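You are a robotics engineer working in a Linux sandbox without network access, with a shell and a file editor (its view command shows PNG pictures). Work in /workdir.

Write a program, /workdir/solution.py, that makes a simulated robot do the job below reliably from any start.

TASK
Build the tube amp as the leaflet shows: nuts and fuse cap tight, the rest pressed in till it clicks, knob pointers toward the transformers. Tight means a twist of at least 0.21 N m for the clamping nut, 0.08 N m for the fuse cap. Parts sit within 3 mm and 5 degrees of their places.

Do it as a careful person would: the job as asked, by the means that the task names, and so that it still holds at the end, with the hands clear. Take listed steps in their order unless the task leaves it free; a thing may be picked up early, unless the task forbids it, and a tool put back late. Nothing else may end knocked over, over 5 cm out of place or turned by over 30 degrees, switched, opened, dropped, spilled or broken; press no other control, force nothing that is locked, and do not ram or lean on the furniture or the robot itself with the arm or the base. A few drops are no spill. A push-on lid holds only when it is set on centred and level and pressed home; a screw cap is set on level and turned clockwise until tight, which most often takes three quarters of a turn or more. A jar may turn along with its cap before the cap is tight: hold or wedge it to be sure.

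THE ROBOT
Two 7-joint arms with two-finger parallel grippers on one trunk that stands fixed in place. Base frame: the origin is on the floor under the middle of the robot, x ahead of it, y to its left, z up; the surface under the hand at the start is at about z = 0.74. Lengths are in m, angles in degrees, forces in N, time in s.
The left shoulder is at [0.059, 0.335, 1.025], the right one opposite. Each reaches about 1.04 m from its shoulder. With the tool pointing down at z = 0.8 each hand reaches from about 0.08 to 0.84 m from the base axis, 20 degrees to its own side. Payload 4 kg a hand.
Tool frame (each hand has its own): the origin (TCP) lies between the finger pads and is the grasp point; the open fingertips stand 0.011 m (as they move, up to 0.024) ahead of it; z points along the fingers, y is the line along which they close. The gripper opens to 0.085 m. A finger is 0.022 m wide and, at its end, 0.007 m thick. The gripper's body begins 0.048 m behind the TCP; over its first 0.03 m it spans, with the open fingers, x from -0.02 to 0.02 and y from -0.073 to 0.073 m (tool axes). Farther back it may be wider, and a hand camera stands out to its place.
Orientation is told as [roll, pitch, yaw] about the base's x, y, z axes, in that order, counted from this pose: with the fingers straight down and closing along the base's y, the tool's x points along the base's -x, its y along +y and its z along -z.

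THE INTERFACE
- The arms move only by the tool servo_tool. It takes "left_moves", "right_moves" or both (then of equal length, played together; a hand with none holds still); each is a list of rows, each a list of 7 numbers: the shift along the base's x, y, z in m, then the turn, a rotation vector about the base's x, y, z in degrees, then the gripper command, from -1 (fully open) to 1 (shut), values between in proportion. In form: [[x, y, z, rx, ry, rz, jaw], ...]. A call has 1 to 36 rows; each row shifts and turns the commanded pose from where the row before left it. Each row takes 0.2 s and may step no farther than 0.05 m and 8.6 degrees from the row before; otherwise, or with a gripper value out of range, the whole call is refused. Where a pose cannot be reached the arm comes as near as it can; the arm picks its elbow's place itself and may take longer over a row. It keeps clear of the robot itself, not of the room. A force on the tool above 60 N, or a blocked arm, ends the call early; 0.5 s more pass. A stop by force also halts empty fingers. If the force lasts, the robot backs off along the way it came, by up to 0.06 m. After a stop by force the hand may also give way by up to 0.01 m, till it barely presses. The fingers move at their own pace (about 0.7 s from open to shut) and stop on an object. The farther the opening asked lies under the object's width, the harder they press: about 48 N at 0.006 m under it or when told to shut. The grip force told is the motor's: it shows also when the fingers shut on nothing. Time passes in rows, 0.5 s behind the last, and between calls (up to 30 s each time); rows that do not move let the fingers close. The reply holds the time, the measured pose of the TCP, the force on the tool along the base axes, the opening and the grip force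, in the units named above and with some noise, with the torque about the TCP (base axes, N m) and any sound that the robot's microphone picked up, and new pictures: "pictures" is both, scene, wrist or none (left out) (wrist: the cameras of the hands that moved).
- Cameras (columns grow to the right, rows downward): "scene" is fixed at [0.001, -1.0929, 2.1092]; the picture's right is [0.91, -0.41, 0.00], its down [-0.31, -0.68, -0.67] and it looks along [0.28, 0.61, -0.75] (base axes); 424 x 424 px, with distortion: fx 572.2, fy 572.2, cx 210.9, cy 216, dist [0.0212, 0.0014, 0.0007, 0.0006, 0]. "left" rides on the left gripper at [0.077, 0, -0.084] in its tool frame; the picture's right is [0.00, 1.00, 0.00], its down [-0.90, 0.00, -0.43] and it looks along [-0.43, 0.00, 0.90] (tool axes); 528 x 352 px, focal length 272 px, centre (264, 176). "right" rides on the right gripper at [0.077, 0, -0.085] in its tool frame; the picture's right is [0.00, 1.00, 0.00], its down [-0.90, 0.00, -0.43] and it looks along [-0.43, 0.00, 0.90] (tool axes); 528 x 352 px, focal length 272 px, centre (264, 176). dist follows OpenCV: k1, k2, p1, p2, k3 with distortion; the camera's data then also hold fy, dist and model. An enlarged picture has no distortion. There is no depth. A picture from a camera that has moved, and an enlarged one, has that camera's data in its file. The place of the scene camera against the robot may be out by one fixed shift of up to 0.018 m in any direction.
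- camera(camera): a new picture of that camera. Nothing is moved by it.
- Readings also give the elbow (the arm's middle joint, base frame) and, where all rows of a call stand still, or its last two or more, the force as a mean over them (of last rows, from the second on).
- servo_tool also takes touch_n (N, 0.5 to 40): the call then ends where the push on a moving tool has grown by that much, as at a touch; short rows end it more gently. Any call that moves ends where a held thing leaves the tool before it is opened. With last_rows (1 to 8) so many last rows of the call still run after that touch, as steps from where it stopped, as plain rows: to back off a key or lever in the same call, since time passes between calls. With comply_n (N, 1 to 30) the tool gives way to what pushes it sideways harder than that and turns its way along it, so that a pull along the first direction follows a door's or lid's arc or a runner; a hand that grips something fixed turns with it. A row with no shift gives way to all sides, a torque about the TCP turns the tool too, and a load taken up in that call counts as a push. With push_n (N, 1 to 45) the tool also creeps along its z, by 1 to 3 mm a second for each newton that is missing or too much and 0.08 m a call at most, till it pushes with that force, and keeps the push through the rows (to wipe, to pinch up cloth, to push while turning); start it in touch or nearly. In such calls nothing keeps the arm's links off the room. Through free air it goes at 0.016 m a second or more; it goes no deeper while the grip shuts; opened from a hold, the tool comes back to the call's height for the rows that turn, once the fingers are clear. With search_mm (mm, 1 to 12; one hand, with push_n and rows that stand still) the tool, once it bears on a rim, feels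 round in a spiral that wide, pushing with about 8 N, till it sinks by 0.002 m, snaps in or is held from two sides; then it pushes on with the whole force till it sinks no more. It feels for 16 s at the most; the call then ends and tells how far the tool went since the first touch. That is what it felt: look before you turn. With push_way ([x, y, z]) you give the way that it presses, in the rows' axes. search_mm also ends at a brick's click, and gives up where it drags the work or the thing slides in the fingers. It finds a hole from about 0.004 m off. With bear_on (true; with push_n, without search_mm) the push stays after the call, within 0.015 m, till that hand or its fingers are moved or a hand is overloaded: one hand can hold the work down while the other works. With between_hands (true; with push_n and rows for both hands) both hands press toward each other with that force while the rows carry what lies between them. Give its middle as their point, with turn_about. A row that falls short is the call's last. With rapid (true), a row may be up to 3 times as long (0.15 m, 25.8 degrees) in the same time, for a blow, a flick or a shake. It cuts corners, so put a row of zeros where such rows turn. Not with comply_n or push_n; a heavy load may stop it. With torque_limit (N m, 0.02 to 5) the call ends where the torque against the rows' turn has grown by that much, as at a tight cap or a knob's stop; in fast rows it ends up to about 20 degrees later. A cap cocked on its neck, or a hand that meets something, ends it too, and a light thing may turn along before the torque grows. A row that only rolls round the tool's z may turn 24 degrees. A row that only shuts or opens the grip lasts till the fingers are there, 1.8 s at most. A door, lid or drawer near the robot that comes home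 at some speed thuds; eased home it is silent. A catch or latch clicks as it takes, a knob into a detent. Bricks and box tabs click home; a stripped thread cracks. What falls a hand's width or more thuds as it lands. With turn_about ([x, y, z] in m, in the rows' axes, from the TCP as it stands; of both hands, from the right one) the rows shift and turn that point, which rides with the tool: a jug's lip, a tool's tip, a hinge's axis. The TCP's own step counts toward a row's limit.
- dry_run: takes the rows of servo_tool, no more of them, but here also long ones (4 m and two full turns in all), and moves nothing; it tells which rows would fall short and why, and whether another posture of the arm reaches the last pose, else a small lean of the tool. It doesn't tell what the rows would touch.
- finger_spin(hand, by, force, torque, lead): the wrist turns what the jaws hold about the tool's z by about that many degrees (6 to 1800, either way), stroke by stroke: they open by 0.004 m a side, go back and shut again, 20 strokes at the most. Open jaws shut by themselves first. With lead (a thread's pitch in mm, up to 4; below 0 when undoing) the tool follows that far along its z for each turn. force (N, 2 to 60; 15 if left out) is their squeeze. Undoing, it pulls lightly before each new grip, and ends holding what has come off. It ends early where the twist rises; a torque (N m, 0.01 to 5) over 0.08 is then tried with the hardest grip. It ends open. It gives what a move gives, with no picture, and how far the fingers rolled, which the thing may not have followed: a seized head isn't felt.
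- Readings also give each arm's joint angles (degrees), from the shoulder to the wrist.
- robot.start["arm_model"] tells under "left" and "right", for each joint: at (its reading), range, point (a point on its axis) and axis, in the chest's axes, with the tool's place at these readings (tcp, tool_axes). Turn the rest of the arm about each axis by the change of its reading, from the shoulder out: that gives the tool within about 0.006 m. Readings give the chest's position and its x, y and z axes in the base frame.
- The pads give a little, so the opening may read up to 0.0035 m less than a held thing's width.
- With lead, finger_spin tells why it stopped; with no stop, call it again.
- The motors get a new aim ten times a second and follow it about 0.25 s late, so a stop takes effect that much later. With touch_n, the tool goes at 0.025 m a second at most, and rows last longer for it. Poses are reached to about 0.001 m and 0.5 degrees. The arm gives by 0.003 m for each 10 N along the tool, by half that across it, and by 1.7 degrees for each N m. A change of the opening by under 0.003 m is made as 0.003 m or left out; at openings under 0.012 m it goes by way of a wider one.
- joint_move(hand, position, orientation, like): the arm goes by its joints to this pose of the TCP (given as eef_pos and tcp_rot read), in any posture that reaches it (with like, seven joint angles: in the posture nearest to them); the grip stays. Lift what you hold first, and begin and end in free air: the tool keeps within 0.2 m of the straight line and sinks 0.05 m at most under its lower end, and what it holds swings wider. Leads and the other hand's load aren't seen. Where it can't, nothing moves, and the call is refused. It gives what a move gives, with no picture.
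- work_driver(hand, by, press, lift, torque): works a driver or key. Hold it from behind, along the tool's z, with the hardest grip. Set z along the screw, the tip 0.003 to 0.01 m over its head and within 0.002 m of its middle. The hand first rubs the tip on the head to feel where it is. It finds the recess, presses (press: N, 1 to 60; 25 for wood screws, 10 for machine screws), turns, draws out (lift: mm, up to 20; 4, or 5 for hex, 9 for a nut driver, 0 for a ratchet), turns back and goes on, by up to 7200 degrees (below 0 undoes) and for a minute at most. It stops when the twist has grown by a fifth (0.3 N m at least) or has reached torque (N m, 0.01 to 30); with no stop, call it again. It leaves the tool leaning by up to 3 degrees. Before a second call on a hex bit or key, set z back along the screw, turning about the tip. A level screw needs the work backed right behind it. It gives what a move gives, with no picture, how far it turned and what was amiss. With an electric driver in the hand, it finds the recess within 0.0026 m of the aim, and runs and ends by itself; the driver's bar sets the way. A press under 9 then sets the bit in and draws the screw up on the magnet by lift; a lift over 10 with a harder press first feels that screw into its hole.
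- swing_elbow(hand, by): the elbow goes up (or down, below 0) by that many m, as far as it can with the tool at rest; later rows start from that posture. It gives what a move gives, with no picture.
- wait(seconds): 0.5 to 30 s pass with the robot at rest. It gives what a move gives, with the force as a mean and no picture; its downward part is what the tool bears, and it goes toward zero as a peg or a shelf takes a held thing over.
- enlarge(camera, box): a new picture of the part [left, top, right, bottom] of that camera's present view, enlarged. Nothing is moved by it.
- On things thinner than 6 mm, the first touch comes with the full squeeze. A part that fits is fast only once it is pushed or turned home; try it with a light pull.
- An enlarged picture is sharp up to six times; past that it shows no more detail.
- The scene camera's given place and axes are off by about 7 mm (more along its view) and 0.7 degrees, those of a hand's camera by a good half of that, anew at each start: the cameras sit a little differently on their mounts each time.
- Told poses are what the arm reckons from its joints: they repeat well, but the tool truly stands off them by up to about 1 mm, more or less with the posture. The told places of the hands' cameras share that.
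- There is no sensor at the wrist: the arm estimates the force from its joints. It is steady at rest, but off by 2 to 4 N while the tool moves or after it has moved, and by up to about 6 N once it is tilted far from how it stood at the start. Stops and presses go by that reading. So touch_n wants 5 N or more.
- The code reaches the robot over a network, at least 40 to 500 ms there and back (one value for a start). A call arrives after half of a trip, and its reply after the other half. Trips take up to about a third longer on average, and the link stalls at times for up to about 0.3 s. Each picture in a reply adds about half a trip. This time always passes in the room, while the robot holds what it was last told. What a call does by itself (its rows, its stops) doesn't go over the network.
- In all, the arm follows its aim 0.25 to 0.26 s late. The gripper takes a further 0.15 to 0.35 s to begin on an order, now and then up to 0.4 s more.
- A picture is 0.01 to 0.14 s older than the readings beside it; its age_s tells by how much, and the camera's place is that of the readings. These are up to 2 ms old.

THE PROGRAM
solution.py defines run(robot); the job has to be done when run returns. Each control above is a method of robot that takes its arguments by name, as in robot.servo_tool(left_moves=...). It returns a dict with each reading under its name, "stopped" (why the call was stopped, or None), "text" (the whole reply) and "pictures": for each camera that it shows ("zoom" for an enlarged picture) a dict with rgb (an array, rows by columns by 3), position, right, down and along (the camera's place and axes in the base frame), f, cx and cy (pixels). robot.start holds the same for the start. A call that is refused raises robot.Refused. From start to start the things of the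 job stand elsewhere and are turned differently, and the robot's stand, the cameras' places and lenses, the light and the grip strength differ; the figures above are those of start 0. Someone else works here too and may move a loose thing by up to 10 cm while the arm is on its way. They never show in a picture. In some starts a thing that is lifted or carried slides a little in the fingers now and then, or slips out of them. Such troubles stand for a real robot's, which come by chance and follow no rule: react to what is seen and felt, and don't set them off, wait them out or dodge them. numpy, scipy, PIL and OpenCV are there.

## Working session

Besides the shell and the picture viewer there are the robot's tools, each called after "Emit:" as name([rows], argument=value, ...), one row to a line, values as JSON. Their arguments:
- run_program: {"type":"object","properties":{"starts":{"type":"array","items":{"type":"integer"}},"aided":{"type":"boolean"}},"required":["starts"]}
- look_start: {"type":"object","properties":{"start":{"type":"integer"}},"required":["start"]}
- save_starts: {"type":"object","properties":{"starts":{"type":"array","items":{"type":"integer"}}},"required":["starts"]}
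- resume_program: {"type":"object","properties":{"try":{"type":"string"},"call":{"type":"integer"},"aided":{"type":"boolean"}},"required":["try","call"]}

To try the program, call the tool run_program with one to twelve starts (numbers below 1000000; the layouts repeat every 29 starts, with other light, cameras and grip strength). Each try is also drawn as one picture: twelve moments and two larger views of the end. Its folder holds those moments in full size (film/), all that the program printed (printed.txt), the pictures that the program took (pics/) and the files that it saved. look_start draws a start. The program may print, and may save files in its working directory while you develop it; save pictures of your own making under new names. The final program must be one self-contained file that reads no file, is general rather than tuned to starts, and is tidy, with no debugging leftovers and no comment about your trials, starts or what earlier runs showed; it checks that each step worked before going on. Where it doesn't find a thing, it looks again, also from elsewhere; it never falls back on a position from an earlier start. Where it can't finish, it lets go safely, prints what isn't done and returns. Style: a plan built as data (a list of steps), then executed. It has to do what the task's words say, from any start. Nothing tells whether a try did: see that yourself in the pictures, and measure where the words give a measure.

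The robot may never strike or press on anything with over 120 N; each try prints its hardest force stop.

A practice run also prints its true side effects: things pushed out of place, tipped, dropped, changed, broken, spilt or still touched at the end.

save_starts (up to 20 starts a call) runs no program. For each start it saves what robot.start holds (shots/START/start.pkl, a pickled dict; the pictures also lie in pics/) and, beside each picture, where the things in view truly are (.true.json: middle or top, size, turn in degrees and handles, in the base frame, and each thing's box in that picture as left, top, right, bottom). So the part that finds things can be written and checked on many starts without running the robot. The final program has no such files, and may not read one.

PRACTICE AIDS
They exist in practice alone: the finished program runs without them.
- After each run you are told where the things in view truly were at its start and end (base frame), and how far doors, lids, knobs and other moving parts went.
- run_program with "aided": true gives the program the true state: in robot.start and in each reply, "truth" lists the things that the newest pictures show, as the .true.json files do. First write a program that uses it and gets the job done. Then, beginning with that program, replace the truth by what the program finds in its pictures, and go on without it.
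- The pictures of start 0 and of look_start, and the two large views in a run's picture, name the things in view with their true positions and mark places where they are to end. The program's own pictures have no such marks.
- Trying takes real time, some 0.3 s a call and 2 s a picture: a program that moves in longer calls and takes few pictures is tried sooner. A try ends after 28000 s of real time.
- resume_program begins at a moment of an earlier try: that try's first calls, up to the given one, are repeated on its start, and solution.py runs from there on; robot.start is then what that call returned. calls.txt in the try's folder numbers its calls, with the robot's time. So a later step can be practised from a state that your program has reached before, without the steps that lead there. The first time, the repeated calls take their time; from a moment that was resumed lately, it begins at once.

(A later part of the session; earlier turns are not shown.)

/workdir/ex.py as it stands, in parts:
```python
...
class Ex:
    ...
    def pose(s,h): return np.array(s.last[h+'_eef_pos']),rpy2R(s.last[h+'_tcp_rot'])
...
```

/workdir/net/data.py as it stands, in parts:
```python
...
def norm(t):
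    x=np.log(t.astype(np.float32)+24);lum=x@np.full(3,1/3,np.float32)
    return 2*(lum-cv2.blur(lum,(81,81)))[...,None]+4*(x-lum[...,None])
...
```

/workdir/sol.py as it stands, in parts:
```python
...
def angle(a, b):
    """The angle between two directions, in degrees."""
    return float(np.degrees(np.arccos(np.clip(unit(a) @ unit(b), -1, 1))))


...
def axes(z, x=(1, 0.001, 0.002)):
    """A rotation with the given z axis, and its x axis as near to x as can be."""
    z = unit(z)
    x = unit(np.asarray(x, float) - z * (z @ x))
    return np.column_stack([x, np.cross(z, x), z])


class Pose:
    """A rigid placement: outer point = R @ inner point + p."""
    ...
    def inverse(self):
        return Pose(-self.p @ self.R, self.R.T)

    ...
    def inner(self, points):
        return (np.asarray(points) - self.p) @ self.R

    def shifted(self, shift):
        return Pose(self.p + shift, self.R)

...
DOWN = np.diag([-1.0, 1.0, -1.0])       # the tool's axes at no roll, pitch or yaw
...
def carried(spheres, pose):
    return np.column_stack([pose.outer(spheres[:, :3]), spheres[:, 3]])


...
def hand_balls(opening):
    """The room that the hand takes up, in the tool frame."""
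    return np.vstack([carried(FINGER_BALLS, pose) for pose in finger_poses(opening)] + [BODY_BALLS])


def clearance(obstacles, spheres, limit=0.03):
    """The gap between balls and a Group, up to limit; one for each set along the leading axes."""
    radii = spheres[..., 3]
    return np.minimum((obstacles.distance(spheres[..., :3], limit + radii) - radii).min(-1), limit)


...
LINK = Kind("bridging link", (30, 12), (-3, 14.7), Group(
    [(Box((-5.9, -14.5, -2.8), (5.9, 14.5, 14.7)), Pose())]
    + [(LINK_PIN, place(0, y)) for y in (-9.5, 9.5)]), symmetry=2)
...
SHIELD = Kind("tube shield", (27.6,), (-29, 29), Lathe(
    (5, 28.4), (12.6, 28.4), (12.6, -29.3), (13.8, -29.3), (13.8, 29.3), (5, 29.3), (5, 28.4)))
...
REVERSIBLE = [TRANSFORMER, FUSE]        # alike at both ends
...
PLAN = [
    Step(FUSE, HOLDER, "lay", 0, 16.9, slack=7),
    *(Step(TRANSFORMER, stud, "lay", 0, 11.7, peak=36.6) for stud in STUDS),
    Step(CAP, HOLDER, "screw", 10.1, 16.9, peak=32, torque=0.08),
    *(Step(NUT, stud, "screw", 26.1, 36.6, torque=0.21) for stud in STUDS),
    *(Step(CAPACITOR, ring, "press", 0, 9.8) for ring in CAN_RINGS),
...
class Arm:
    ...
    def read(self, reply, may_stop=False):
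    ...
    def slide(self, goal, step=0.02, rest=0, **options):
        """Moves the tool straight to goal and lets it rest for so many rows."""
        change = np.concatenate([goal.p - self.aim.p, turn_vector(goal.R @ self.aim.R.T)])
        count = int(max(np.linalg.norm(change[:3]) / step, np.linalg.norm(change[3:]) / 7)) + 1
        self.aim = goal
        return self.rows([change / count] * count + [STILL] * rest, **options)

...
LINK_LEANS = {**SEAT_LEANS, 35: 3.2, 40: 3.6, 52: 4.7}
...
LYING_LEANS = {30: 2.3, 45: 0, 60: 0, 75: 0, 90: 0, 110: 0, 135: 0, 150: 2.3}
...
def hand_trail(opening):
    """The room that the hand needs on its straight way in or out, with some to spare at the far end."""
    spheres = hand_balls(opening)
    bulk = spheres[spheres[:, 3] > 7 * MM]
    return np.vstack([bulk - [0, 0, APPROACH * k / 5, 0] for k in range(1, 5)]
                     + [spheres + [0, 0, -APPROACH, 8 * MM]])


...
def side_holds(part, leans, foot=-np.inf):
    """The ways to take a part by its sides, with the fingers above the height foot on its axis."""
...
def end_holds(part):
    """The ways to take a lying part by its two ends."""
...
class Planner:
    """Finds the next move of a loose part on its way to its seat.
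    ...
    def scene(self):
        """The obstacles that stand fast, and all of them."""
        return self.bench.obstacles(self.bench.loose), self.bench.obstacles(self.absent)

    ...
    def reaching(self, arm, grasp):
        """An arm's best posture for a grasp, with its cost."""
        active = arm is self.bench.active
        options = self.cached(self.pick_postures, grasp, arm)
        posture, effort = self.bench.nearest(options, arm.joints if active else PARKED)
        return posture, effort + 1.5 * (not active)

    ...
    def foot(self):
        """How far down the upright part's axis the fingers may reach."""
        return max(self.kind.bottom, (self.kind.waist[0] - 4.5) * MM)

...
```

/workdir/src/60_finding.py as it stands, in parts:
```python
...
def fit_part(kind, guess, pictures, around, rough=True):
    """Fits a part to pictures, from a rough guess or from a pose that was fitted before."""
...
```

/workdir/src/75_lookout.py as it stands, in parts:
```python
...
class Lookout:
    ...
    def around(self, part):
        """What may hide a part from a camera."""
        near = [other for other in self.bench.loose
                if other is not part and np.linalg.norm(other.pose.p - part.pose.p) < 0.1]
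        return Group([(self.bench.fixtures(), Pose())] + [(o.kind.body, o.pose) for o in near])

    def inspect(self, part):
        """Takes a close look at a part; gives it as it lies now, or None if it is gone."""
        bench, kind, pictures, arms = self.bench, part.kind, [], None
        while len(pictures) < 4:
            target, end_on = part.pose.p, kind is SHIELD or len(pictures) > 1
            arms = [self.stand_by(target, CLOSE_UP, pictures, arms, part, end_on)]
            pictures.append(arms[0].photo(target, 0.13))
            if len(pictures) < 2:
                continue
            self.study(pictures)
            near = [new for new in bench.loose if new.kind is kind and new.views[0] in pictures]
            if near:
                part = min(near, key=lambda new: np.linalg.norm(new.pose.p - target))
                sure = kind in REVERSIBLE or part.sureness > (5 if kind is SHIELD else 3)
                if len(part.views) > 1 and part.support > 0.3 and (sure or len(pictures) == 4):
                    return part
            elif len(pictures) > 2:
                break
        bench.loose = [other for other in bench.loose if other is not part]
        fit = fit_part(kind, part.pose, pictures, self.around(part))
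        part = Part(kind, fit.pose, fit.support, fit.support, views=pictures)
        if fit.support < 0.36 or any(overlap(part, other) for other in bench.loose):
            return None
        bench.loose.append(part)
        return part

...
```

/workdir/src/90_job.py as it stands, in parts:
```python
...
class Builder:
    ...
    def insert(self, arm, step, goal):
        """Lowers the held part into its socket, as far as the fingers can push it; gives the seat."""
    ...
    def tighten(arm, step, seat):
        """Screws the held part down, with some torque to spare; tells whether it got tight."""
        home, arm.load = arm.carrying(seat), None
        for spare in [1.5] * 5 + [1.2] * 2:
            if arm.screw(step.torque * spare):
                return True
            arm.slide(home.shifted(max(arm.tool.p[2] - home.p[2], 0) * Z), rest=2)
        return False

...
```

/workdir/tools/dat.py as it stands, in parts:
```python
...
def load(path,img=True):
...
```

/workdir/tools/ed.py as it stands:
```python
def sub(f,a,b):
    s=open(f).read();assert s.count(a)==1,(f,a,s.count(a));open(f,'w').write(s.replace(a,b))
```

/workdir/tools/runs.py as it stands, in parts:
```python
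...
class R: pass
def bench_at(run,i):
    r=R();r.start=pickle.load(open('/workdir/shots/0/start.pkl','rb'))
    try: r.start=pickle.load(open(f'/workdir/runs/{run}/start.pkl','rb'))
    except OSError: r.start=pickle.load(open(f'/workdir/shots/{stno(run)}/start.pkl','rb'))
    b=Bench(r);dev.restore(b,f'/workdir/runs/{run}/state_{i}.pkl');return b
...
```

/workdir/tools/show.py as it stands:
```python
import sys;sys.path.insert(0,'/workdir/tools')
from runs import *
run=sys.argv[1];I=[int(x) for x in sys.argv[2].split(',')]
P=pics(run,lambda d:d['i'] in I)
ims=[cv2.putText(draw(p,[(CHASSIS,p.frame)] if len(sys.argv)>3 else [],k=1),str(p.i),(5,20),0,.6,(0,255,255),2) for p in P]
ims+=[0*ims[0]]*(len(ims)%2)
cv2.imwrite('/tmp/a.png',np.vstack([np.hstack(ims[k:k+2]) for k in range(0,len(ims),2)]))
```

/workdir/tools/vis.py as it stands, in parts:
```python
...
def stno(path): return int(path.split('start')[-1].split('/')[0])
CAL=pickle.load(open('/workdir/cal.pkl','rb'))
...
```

```bash
cd /workdir/tools; python3 - <<'E'
from ed import sub
f='../src/60_finding.py'
s=open(f).read()+'''

def fit_every_way(part, around):
    """Tries a part in all attitudes and keeps the best; tells by how much it beats the unlike ones."""
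    hint = part.sureness * part.pose.z
    starts = [part.pose] + [Pose(part.pose.p, axes(way))
                            for way in itertools.product((-1, 0, 1), repeat=3) if any(way)]
    fits = [fit_part(part.kind, start, part.views, around) for start in starts + [part.pose @ Pose(R=DOWN)]]
    worths = [fit.support + 0.03 * np.tanh(hint @ fit.pose.z / 5) for fit in fits]
    best = fits[0] if worths[0] > max(worths) - 0.015 else fits[np.argmax(worths)]
    part.pose, part.support = best.pose, best.support
    return max(worths) - max([w for w, fit in zip(worths, fits) if angle(fit.pose.z, best.pose.z) > 25] + [0])
'''
open(f,'w').write(s)
sub('../src/75_lookout.py','''                sure = kind in REVERSIBLE or part.sureness > (5 if kind is SHIELD else 3)
''','''                sure = fit_every_way(part, self.around(part)) > 0.05 or kind in REVERSIBLE
''')
sub('../src/90_job.py','''            arm.slide(home.shifted(max(arm.tool.p[2] - home.p[2], 0) * Z), rest=2)
''','''            if arm.opening < arm.load_width:
                break
            arm.slide(Pose(np.append(home.p[:2], max(arm.tool.p[2], home.p[2])), axes(-Z, arm.tool.R[:, 0])),
                      rest=2)
''')
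E
cd ..; python3 build.py; cat > /tmp/l1.py <<'E'
import sys;sys.path.insert(0,'/workdir/tools')
from runs import *
b=bench_at('017_start35',10);p=[p for p in b.loose if p.kind is LINK][0];q=b.frame.inverse()@p.pose;print(q.p*1e3,q.R)
L={stno(k)%29:(k,v) for k,v in pickle.load(open('/workdir/labels.pkl','rb')).items()}
T=[o['pose'] for o in L[6][1] if o['k']=='link'][0];q=CAL[L[6][0]][0].inverse()@T;print(q.p*1e3,q.R)
print([(o.kind.name,(b.frame.inner(o.pose.p)*1e3).round()) for o in b.loose if np.linalg.norm(o.pose.p-p.pose.p)<.12])
pl=Planner(b,p,PLAN[9]);fx,ob=pl.scene()
import collections
for name,H in(('seat',side_holds(p,LINK_LEANS,pl.foot())),('lay',side_holds(p,LYING_LEANS)),('end',end_holds(p))):
    C=collections.defaultdict(list)
    for h in H:
        t=p.pose@h.tool;o=round(h.width+.006,3)
        C[round(angle(h.tool.z,-Z)),round(h.width*1e3),round(angle(t.z,-Z)),tuple((b.frame.R.T@t.R[:,0]).round())].append((round(clearance(fx,carried(hand_balls(o),t))*1e3,1),round(clearance(ob,carried(hand_trail(o),t))*1e3,1),round(min(pl.reaching(a,t)[1] for a in b.arms),1)))
    for k,v in C.items(): print(name,np.array(k[:3]),np.array(k[3]),np.array(max(v)))
E
OMP_NUM_THREADS=1 python3 /tmp/l1.py; python3 tools/show.py 017_start35 206,207 c
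```

```text
Traceback (most recent call last):
  File "/workdir/tools/runs.py", line 9, in bench_at
    try: r.start=pickle.load(open(f'/workdir/runs/{run}/start.pkl','rb'))
                             ~~~~^^^^^^^^^^^^^^^^^^^^^^^^^^^^^^^^^^^^^^^
FileNotFoundError: [Errno 2] No such file or directory: '/workdir/runs/017_start35/start.pkl'

During handling of the above exception, another exception occurred:

Traceback (most recent call last):
  File "/tmp/l1.py", line 3, in <module>
    b=bench_at('017_start35',10);p=[p for p in b.loose if p.kind is LINK][0];q=b.frame.inverse()@p.pose;print(q.p*1e3,q.R)
  File "/workdir/tools/runs.py", line 10, in bench_at
    except OSError: r.start=pickle.load(open(f'/workdir/shots/{stno(run)}/start.pkl','rb'))
                                        ~~~~^^^^^^^^^^^^^^^^^^^^^^^^^^^^^^^^^^^^^^^^^^^^^^
FileNotFoundError: [Errno 2] No such file or directory: '/workdir/shots/35/start.pkl'
```

View /tmp/a.png

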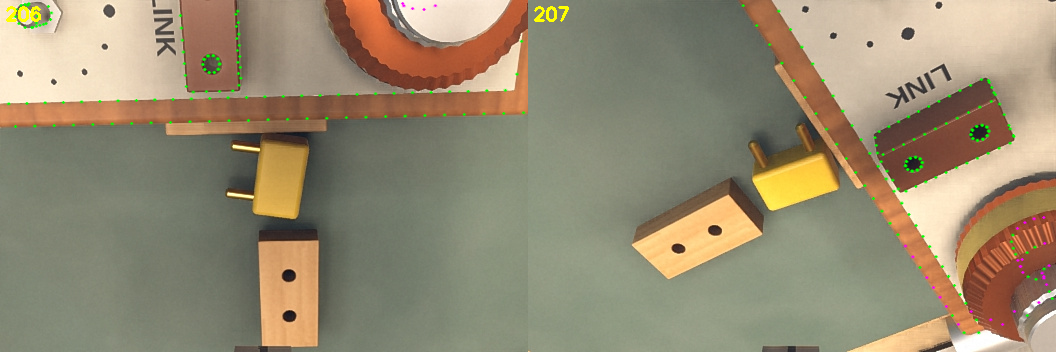

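```bash
cd /workdir; python3 - <<'E'
import sys;sys.path.insert(0,'tools')
from ed import sub
sub('tools/runs.py',"""    try: r.start=pickle.load(open(f'/workdir/runs/{run}/start.pkl','rb'))
    except OSError: r.start=pickle.load(open(f'/workdir/shots/{stno(run)}/start.pkl','rb'))
""","")
E
OMP_NUM_THREADS=1 python3 /tmp/l1.py 2>&1 | head -70
```

```text
[   6.81 -174.34  -42.27] [[-0.05 -0.15  0.99]
 [-0.01 -0.99 -0.15]
 [ 1.   -0.02  0.05]]
[   6.53 -174.16  -41.53] [[-0.   -0.16  0.99]
 [-0.01 -0.99 -0.16]
 [ 1.   -0.01 -0.  ]]
[('bridging link', array([   7., -174.,  -42.]))]
seat [35 30 52] [ 1. -0. -1.] [-40.1 -53.9   inf]
seat [40 30 47] [ 1. -0. -1.] [-14.6 -35.2   inf]
seat [45 30 42] [ 1. -0. -1.] [ -8.9 -13.3   inf]
seat [52 30 35] [ 1. -0. -1.] [-6.9 -1.4  inf]
seat [60 30 27] [ 1. -0. -0.] [-5.5 -1.   inf]
seat [30 30 57] [ 1. -0. -1.] [-53.3 -63.5   inf]
seat [30 30 57] [-1.  0.  1.] [-53.3 -51.1   inf]
seat [60 30 27] [-1.  0.  0.] [-5.5 -1.   inf]
seat [52 30 35] [-1.  0.  1.] [-6.9 -1.4  inf]
seat [45 30 42] [-1.  0.  1.] [-8.9 -3.9  inf]
seat [40 30 47] [-1.  0.  1.] [-14.6 -35.2   inf]
seat [35 30 52] [-1.  0.  1.] [-40.1 -53.9   inf]
lay [135  30  48] [ 1. -0.  1.] [-15.7  -7.    3. ]
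lay [75 30 12] [ 1. -0. -0.] [-1.   0.8  1.6]
lay [45 30 42] [ 1. -0. -1.] [ -8.9 -13.3   inf]
lay [110  30  23] [ 1. -0.  0.] [-6.1 -1.6  1.8]
lay [90 30  3] [ 1. -0.  0.] [-1.8  5.9  1.5]
lay [60 30 27] [ 1. -0. -0.] [-5.5 -1.   inf]
lay [30 30 57] [ 1. -0. -1.] [-53.3 -63.5   inf]
lay [30 30 57] [-1.  0.  1.] [-53.3 -51.1   inf]
lay [60 30 27] [-1.  0.  0.] [-5.5 -1.   inf]
lay [90 30  3] [-1.  0. -0.] [-1.8  5.9  0.6]
lay [110  30  23] [-1.  0. -0.] [-6.1 -1.6  0.8]
lay [45 30 42] [-1.  0.  1.] [-8.9 -3.9  inf]
lay [75 30 12] [-1.  0.  0.] [-1.   0.8  0.9]
lay [135  30  48] [-1.  0. -1.] [-15.7  -7.    1.9]
end [90 28  3] [-0. -1. -0.] [ 0.3 16.6  2.1]
end [90 28  3] [0. 1. 0.] [ 0.3 16.6  0.9]
```

```bash
cd /workdir; F='s/stopped in row . (.* hand): the force on the tool changed.*/TOUCH/; s/ q \[.*\]  *$//'; awk '/=== step 1 /,/=== step 3/' runs/017_start45/log.txt | grep -B7 -A12 "slipped" | grep -v "joint\|wait" | sed "$F" | cut -c1-170; echo; grep -B9 -A18 "shield: it slipped" runs/017_start35/log.txt | grep -v "wait" | sed "$F" | cut -c1-170; for s in 32 35 43 45 49; do grep audit runs/017_start$s/log.txt | python3 -c "
import sys,re
o=[]
for l in sys.stdin:
    n=[float(x) for x in re.findall(r'-?\d+\.?\d*',l)]
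    if max(map(abs,n[:3]))>.9 or n[3]>1.5 or abs(n[4])>1.5 or n[5]<.3: o.append(l.split('[')[0].split()[-1]+str(n))
print($s,o)"; done
```

```text
#205 t307 servo l n1 [0. 0. 0.] j-0.54  -> [466.6 257.9 854.2] w66.3 F [-1.  1.  0.]  
#207 t308 servo l n4 [ -0.   -0.1 -39.8] j-0.54  -> [466.  258.1 814.2] w66.3 F [-0. -1. -1.]  
#208 t311 servo l n6 [ -0.  -0. -40.] j-0.54 {'touch_n': 10} -> [466.5 258.  774.9] w66.3 F [-0. -1.  1.]  
#209 t313 servo l n1 [0. 0. 0.] j1.00  -> [466.7 258.  775. ] w52.5 F [ 0. -0.  1.]  
#211 t316 servo l n3 [ 0.  0. 20.] j1.00  -> [466.3 257.5 794.6] w52.5 F [-2. -1. -3.]  
#212 t317 servo l n3 [ 0.  0. 50.] j1.00  -> [466.5 257.6 845.3] w14.1 F [-1.  1. -0.]  ['stopped in row 3 (left hand): the held thing left the tool; the commanded pose i
The ring transformer: it slipped out of the fingers.
  inspect pic80 ring transformer [-82.9 293.  -35. ] tilt 0 az 96 sup 0.64 sure -0.1 n2
  move ring transformer left lean 0 cost 1.1 seat open 66 goal [ 50. 105.  13.] up 1 cpu 13
#220 t331 servo l n1 [0. 0. 0.] j-0.54  -> [466.2 257.4 854.8] w66.3 F [ 0. -1. -1.]  
#222 t333 servo l n4 [  0.   0. -40.] j-0.54  -> [465.5 256.9 814.6] w66.3 F [-1. -1. -0.]  
#223 t336 servo l n6 [  0.  -0. -40.] j-0.54 {'touch_n': 10} -> [466.1 257.2 774.8] w66.0 F [-1. -0. -1.]  
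#224 t338 servo l n1 [0. 0. 0.] j1.00  -> [466.5 257.2 775. ] w54.0 F [-1. -1. -1.]  
--
#250 t374 servo l n1 [0. 0. 0.] j-0.54  -> [353.5 153.5 854.6] w65.7 F [-0. -1. -0.]  
#252 t376 servo l n4 [ -0.1  -0.  -39.9] j-0.54  -> [352.9 153.6 814.6] w65.7 F [-1. -0. -0.]  
#253 t378 servo l n6 [ -0.   0. -40.] j-0.54 {'touch_n': 10} -> [353.4 153.6 774.9] w65.7 F [-2. -1.  0.]  
#254 t380 servo l n1 [0. 0. 0.] j1.00  -> [353.7 153.3 775. ] w54.0 F [-1. -1.  0.]  
#256 t383 servo l n3 [ 0.  0. 20.] j1.00  -> [353.4 153.  795.3] w54.0 F [-0. -2. -4.]  
#257 t384 servo l n3 [ 0.  0. 50.] j1.00  -> [352.7 153.7 844.9] w38.4 F [-1. -0.  0.]  ['stopped in row 3 (left hand): the held thing left the tool; the commanded pose i
The ring transformer: it slipped out of the fingers.
  inspect pic90 ring transformer [-199.6  182.9  -37.7] tilt 23 az -179 sup 0.74 sure -0.1 n2
  move ring transformer right lean 0 cost 3.7 seat open 66 goal [  50. -105.   13.] up 1 cpu 16
#268 t401 servo r n1 [0. 0. 0.] j-0.54  -> [309.4 154.9 845.4] w66.3 F [0. 1. 0.]  
#270 t403 servo r n5 [ 15.7  -1.  -36.8] j-0.54  -> [325.  153.9 808.2] w66.3 F [1. 1. 2.]  

#1041 t2334 joint l   -> [ 663.6  123.  1174.7] w29.1 F [-1.  2. -0.]
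#1042 t2338 joint l   -> [ 403.2 -274.5  813.5] w29.1 F [0. 2. 1.]
#1043 t2339 servo l n1 [0. 0. 0.] j0.07  -> [ 403.6 -274.3  814. ] w40.0 F [-1.  1.  2.]  
#1045 t2340 servo l n4 [ 30.7 -16.7 -19.4] j0.07  -> [ 435.3 -290.9  794.9] w40.0 F [0. 1. 0.]  
#1046 t2343 servo l n6 [ 30.8 -16.7 -19.3] j0.07 {'touch_n': 10} -> [ 465.5 -307.   776. ] w40.0 F [-0. -0.  1.]  
#1047 t2345 servo l n1 [0. 0. 0.] j1.00  -> [ 465.5 -307.1  776.2] w26.3 F [-1. -0.  1.]  
#1049 t2347 servo l n3 [ 0.  0. 20.] j1.00  -> [ 465.7 -307.6  795.8] w26.0 F [-0.  2. -0.]  
#1050 t2348 servo l n3 [ 0.  0. 50.] j1.00  -> [ 465.7 -307.3  807.6] w0.0 F [2. 1. 1.]  ['stopped in row 1 (left hand): the held thing left the tool; the commanded pose 
The tube shield: it slipped out of the fingers.
#1051 t2350 servo l n7 [ 0.  0. 70.] j1.00  -> [ 464.9 -307.2  877.2] w0.0 F [1. 2. 0.]  
#1052 t2354 joint l   -> [ 685.2  117.5 1240.8] w0.0 F [ 2. -1.  0.]
#1053 t2358 joint l   -> [ 471.6  330.2 1573.5] w0.0 F [-0.  0.  0.]
#1054 t2361 joint r   -> [ 457.5 -311.9  899.2] w36.1 F [ 1. -1. -0.]
#1057 t2365 joint r   -> [ 448.4 -278.   895.7] w36.1 F [-0. -1.  1.]
#1060 t2373 joint r   -> [ 491.6 -341.   896.1] w36.1 F [ 1.  0. -0.]
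  inspect pic248 tube shield [-169.6 -278.9  -35.4] tilt 91 az 149 sup 0.64 sure 6.8 n3
  move tube shield left lean 30 cost 8.8 seat open 40 goal [-56. -47.  29.] up 1 cpu 163
#1063 t2378 joint r   -> [ 471.4 -330.5 1574.2] w36.1 F [ 2.  2. -0.]
#1064 t2384 joint l   -> [ 672.5  109.3 1190.1] w0.0 F [0. 3. 0.]
#1065 t2390 joint l   -> [ 410.2 -276.1  814.7] w0.0 F [ 2.  2. -0.]
#1066 t2391 servo l n1 [0. 0. 0.] j0.07  -> [ 410.2 -276.   814.5] w40.0 F [ 3.  2. -0.]  
#1068 t2393 servo l n4 [ 30.4 -17.  -19.5] j0.07  -> [ 441.1 -293.3  795.1] w40.0 F [ 1.  2. -1.]  
#1069 t2396 servo l n6 [ 30.4 -17.  -19.7] j0.07 {'touch_n': 10} -> [ 471.5 -310.   774.9] w40.0 F [ 0. -0.  0.]  
#1070 t2397 servo l n1 [0. 0. 0.] j1.00  -> [ 471.4 -310.1  775.1] w26.3 F [-0. -0.  0.]  
32 ['link[-0.4, -0.5, 0.7, 3.0, 1.5, 0.55]']
35 ['nut[-0.2, 1.3, 0.0, 4.1, -0.0, 0.49]', 'capacitor[-1.0, 1.3, 1.6, 2.5, 0.0, 0.63]', 'shield[-1.2, 0.1, 0.6, 0.0, -0.0, 0.49]']
43 ['link[-0.7, 0.2, 0.1, 3.0, -0.4, 0.53]', 'knob[-0.2, -0.2, -0.2, 0.0, 2.8, 0.72]', 'knob[-0.2, -0.4, -0.1, 0.0, 3.2, 0.75]']
45 ['jewel[-1.5, 0.4, -0.2, 0.0, -0.0, 0.81]', 'link[1.2, -0.2, -0.0, 0.0, -1.7, 0.57]', 'knob[-1.1, 0.7, -0.2, 0.0, 0.1, 0.77]', 'knob[-1.0, 0.4, 0.2, 0.0, -1.0, 0.75]', 'shield[0.8, -1.0, 0.1, 0.0, 0.0, 0.57]', 'shield[-0.5, 1.3, -0.3, 0.0, 0.0, 0.65]']
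49 ['link[-0.7, -0.1, 0.3, 2.2, -1.3, 0.51]', 'knob[0.0, 0.3, -0.6, 0.0, 3.9, 0.74]', 'knob[0.4, 0.2, -0.4, 0.0, 3.3, 0.69]']
```

```bash
cd /workdir; F='s/stopped in row . (.* hand): the force on the tool changed.*/TOUCH/'; awk '/test drop/,0' runs/017_start4/log.txt | grep -v "wait\|^  File\|^    " | sed "$F" | cut -c1-190 | head -64
```

```text
The fuse: test drop.
#180 t268 servo l n8 [-0.1  0.5 70.2] j1.00  -> [447.7 255.  875.4] w0.0 F [ 1.  1. -0.]  
#181 t271 joint l   -> [504.1 287.4 883.4] w0.0 F [-1.  1.  0.] q [-17  47 -28  77   5  80 142]  
#184 t277 joint l   -> [431.2 225.4 896.8] w0.0 F [-1.  0.  0.] q [ 13  23 -22 114  35  51  63]  
  inspect pic73 fuse [-20.5 221.4 -45.4] tilt 87 az -138 sup 0.57 sure 0.0 n2
  move fuse left lean 60 cost 20.4 seat open 18 goal [60. -0. 16.] up 1 cpu 20
#187 t289 joint l   -> [400.8 243.3 852.4] w0.0 F [-0.  0.  1.] q [ 19  24 -23 133  66  40  43]  
#188 t290 servo l n1 [0. 0. 0.] j0.58  -> [400.7 243.3 852.4] w18.0 F [-0.  0.  1.]  
#190 t292 servo l n4 [ 13.4  10.9 -35.9] j0.58  -> [413.8 254.3 816. ] w18.0 F [0. 0. 2.]  
#191 t295 servo l n5 [ 14.8  11.7 -35.3] j0.58 {'touch_n': 10} -> [428.  265.8 781.4] w18.0 F [-2.  0.  2.]  
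#192 t296 servo l n1 [0. 0. 0.] j1.00  -> [429.6 265.3 783.9] w0.0 F [2. 1. 7.]  
#194 t299 servo l n1 [0. 0. 0.] j0.58  -> [429.3 265.3 783. ] w18.0 F [-1.  1.  1.]  
#195 t301 servo l n8 [-29.5 -23.5  70.5] j0.58  -> [399.2 242.9 852.5] w18.0 F [-1. -2.  2.]  
The fuse: the fingers did not close on it.
#196 t303 joint l   -> [426.1 247.2 887.6] w18.0 F [-3.  1.  1.] q [  9  23 -24 117  38  49  61]  
#199 t308 joint l   -> [434.2 280.9 891.2] w18.0 F [ 0. -1.  1.] q [  6  21  -2 113   1  46  21]  
  inspect pic76 fuse [-20.9 222.4 -45. ] tilt 89 az -142 sup 0.57 sure 0.0 n2
  move fuse right lean 45 cost 20.3 seat open 18 goal [60. -0. 16.] up 1 cpu 29
#202 t324 joint l   -> [ 471.8  330.1 1572.9] w18.0 F [-1.  1. -0.] q [  0 -15   0  60   0  60  22]  
#203 t327 joint r   -> [ 655.6  -89.2 1213.7] w85.2 F [-2.  0.  1.] q [  33   16   -6   82   52   46 -111]  
#204 t330 joint r   -> [376.3 231.8 836.4] w85.2 F [-1.  0.  1.] q [  63   46  -14  104  104   34 -129]  
#205 t332 servo r n1 [0. 0. 0.] j0.58  -> [376.6 231.5 836.2] w18.4 F [-1. -0.  1.]  
#207 t334 servo r n5 [ 24.5  16.6 -27. ] j0.58  -> [401.9 247.6 809.8] w18.4 F [-2. -0.  2.]  
#208 t337 servo r n6 [ 21.9  15.8 -29.5] j0.58 {'touch_n': 10} -> [423.3 264.1 780. ] w18.4 F [-2. -2.  2.]  
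#209 t338 servo r n1 [0. 0. 0.] j1.00  -> [423.2 264.5 782.8] w0.0 F [-2.  0.  0.]  ['stopped in row 1 (right hand): the force on the tool passed its limit at 60 N (the readings are from aft
The fuse: stopped in row 1 (right hand): the force on the tool passed its limit at 60 N (the readings are from after the stop); the commanded pose is now the measured one.
#210 t340 servo r n7 [ 0.  0. 70.] j1.00  -> [423.8 264.5 852.7] w0.0 F [-1. -0.  0.]  
#211 t343 joint r   -> [ 673.7  -90.  1257.8] w0.0 F [-3. -0.  1.] q [  26   16  -11   75   44   46 -107]  
#212 t346 joint r   -> [ 471.7 -330.8 1573.5] w0.0 F [-2.  1.  1.] q [   1  -15    1   60    0   60 -106]  
#213 t350 joint l   -> [458.  306.5 886.9] w18.0 F [-1.  0.  1.] q [ -6  30   2 101 -17  61 -42]  
#216 t354 joint l   -> [475.2 277.5 887.6] w18.0 F [-1.  0. -0.] q [ -3  38 -14  87   6  74 -12]  
  inspect pic79 fuse [-24.2 248.  -45.9] tilt 93 az 119 sup 0.54 sure 0.0 n2
  move fuse left lean roll cost 41.8 stage open 0 goal [-34. 243. -46.] up -0 cpu 38
#219 t366 joint l   -> [444.5 305.4 863.3] w18.0 F [ 0. -0.  0.] q [-11  26 -20 113  12  43 -41]  
#220 t367 servo l n1 [0. 0. 0.] j1.00  -> [444.6 305.3 862.2] w0.0 F [ 1. -0.  0.]  
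#222 t370 servo l n11 [  0.2  -0.4 -72. ] j1.00  -> [444.3 305.4 790.7] w0.0 F [-0.  1.  0.]  
#223 t372 servo l n5 [  0.3  -0.6 -11. ] j1.00 {'touch_n': 7} -> [445.2 304.2 782.1] w0.0 F [-0. -1.  2.]  ['TOUCH
#224 t373 servo l n3 [ 0.  0. -3.] j1.00  -> [445.2 304.2 782. ] w0.0 F [-2. -0.  9.]  
#225 t377 servo l n16 [-19.8  -9.5   0. ] j1.00  -> [425.5 295.2 781.9] w0.0 F [-0.  1.  9.]  
#226 t379 servo l n7 [ 0.  0. 10.] j1.00  -> [425.6 294.1 788.6] w0.0 F [-1. -0. -1.]  
#227 t380 servo l n4 [19.2 10.1 63.4] j1.00  -> [444.9 304.4 852.6] w0.0 F [-1. -1. -1.]  
#228 t382 joint l   -> [421.5 293.6 890.5] w0.0 F [-1. -1. -0.] q [-14  22 -26 115  13  46 -49]  
#231 t385 joint l   -> [429.9 331.4 886.1] w0.0 F [ 1. -0. -0.] q [-30  25 -20 113 -12  48 -70]  
  inspect pic82 fuse [-34.1 242.3 -46.2] tilt 89 az 117 sup 0.56 sure 0.0 n2
#234 t390 joint l   -> [429.8 331.4 886.3] w0.0 F [ 1. -0. -0.] q [-30  25 -20 113 -12  48 -70]  
#237 t394 joint l   -> [420.7 297.9 890. ] w0.0 F [0. 2. 1.] q [-27  26 -43 114  23  49 -29]  
  inspect pic84 fuse [-34.1 242.7 -45.6] tilt 88 az 116 sup 0.57 sure 0.0 n2
  move fuse left lean 60 cost 20.5 seat open 18 goal [60. -0. 16.] up 1 cpu 48
#240 t406 joint l   -> [407.7 348.5 851. ] w0.0 F [ 0.  1. -3.] q [-45  28 -22 126 -34  33 -58]  
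#241 t407 servo l n1 [0. 0. 0.] j0.58  -> [407.7 348.4 850.9] w18.0 F [ 0.  0. -3.]  
#243 t409 servo l n4 [  7.  -17.1 -35.1] j0.58  -> [414.3 332.1 815.8] w18.0 F [ 1.  1. -1.]  
#244 t412 servo l n6 [  7.7 -17.7 -35. ] j0.58 {'touch_n': 10} -> [421.9 313.7 780.8] w18.0 F [-1.  2. -0.]  
#245 t413 servo l n1 [0. 0. 0.] j1.00  -> [423.1 314.  780.9] w0.0 F [ 0.  1. -2.]  ['stopped in row 1 (left hand): the held thing left the tool; the commanded pose is now the measured one']
The fuse: stopped in row 1 (left hand): the held thing left the tool; the commanded pose is now the measured one.
#246 t415 servo l n7 [ 0.  0. 70.] j1.00  -> [422.6 314.1 850.6] w0.0 F [ 1.  2. -0.]  
#247 t417 joint l   -> [429.2 331.7 887.1] w0.0 F [-0. -0. -1.] q [-30  25 -20 113 -13  48 -70]  
#250 t421 joint l   -> [420.1 298.6 891.4] w0.0 F [0. 2. 1.] q [-28  26 -43 114  23  49 -28]  
  inspect pic87 fuse [-37.6 236.4 -45.9] tilt 88 az 71 sup 0.56 sure 0.0 n2
  move fuse left lean 75 cost 35.9 stage open 18 goal [-70. 200. -45.] up 0 cpu 58
#253 t435 joint l   -> [435.9 319.3 858.6] w0.0 F [0. 1. 0.] q [-21  30 -18 110  -4  48 -61]  
#254 t436 servo l n1 [0. 0. 0.] j0.58  -> [436.  319.2 858.7] w18.0 F [ 0.  1. -0.]  
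#256 t438 servo l n4 [ -3.5  -8.7 -38.7] j0.58  -> [432.5 310.4 819.4] w18.0 F [ 1.  0. -0.]  
#257 t441 servo l n5 [ -3.3  -8.4 -39. ] j0.58 {'touch_n': 10} -> [429.8 302.4 780.5] w18.0 F [-1.  0.  1.]  
#258 t442 servo l n1 [0. 0. 0.] j1.00  -> [430.9 302.8 783.1] w0.0 F [0. 1. 1.]  ['stopped in row 1 (left hand): the held thing left the tool; the commanded pose is now the measured one']
```

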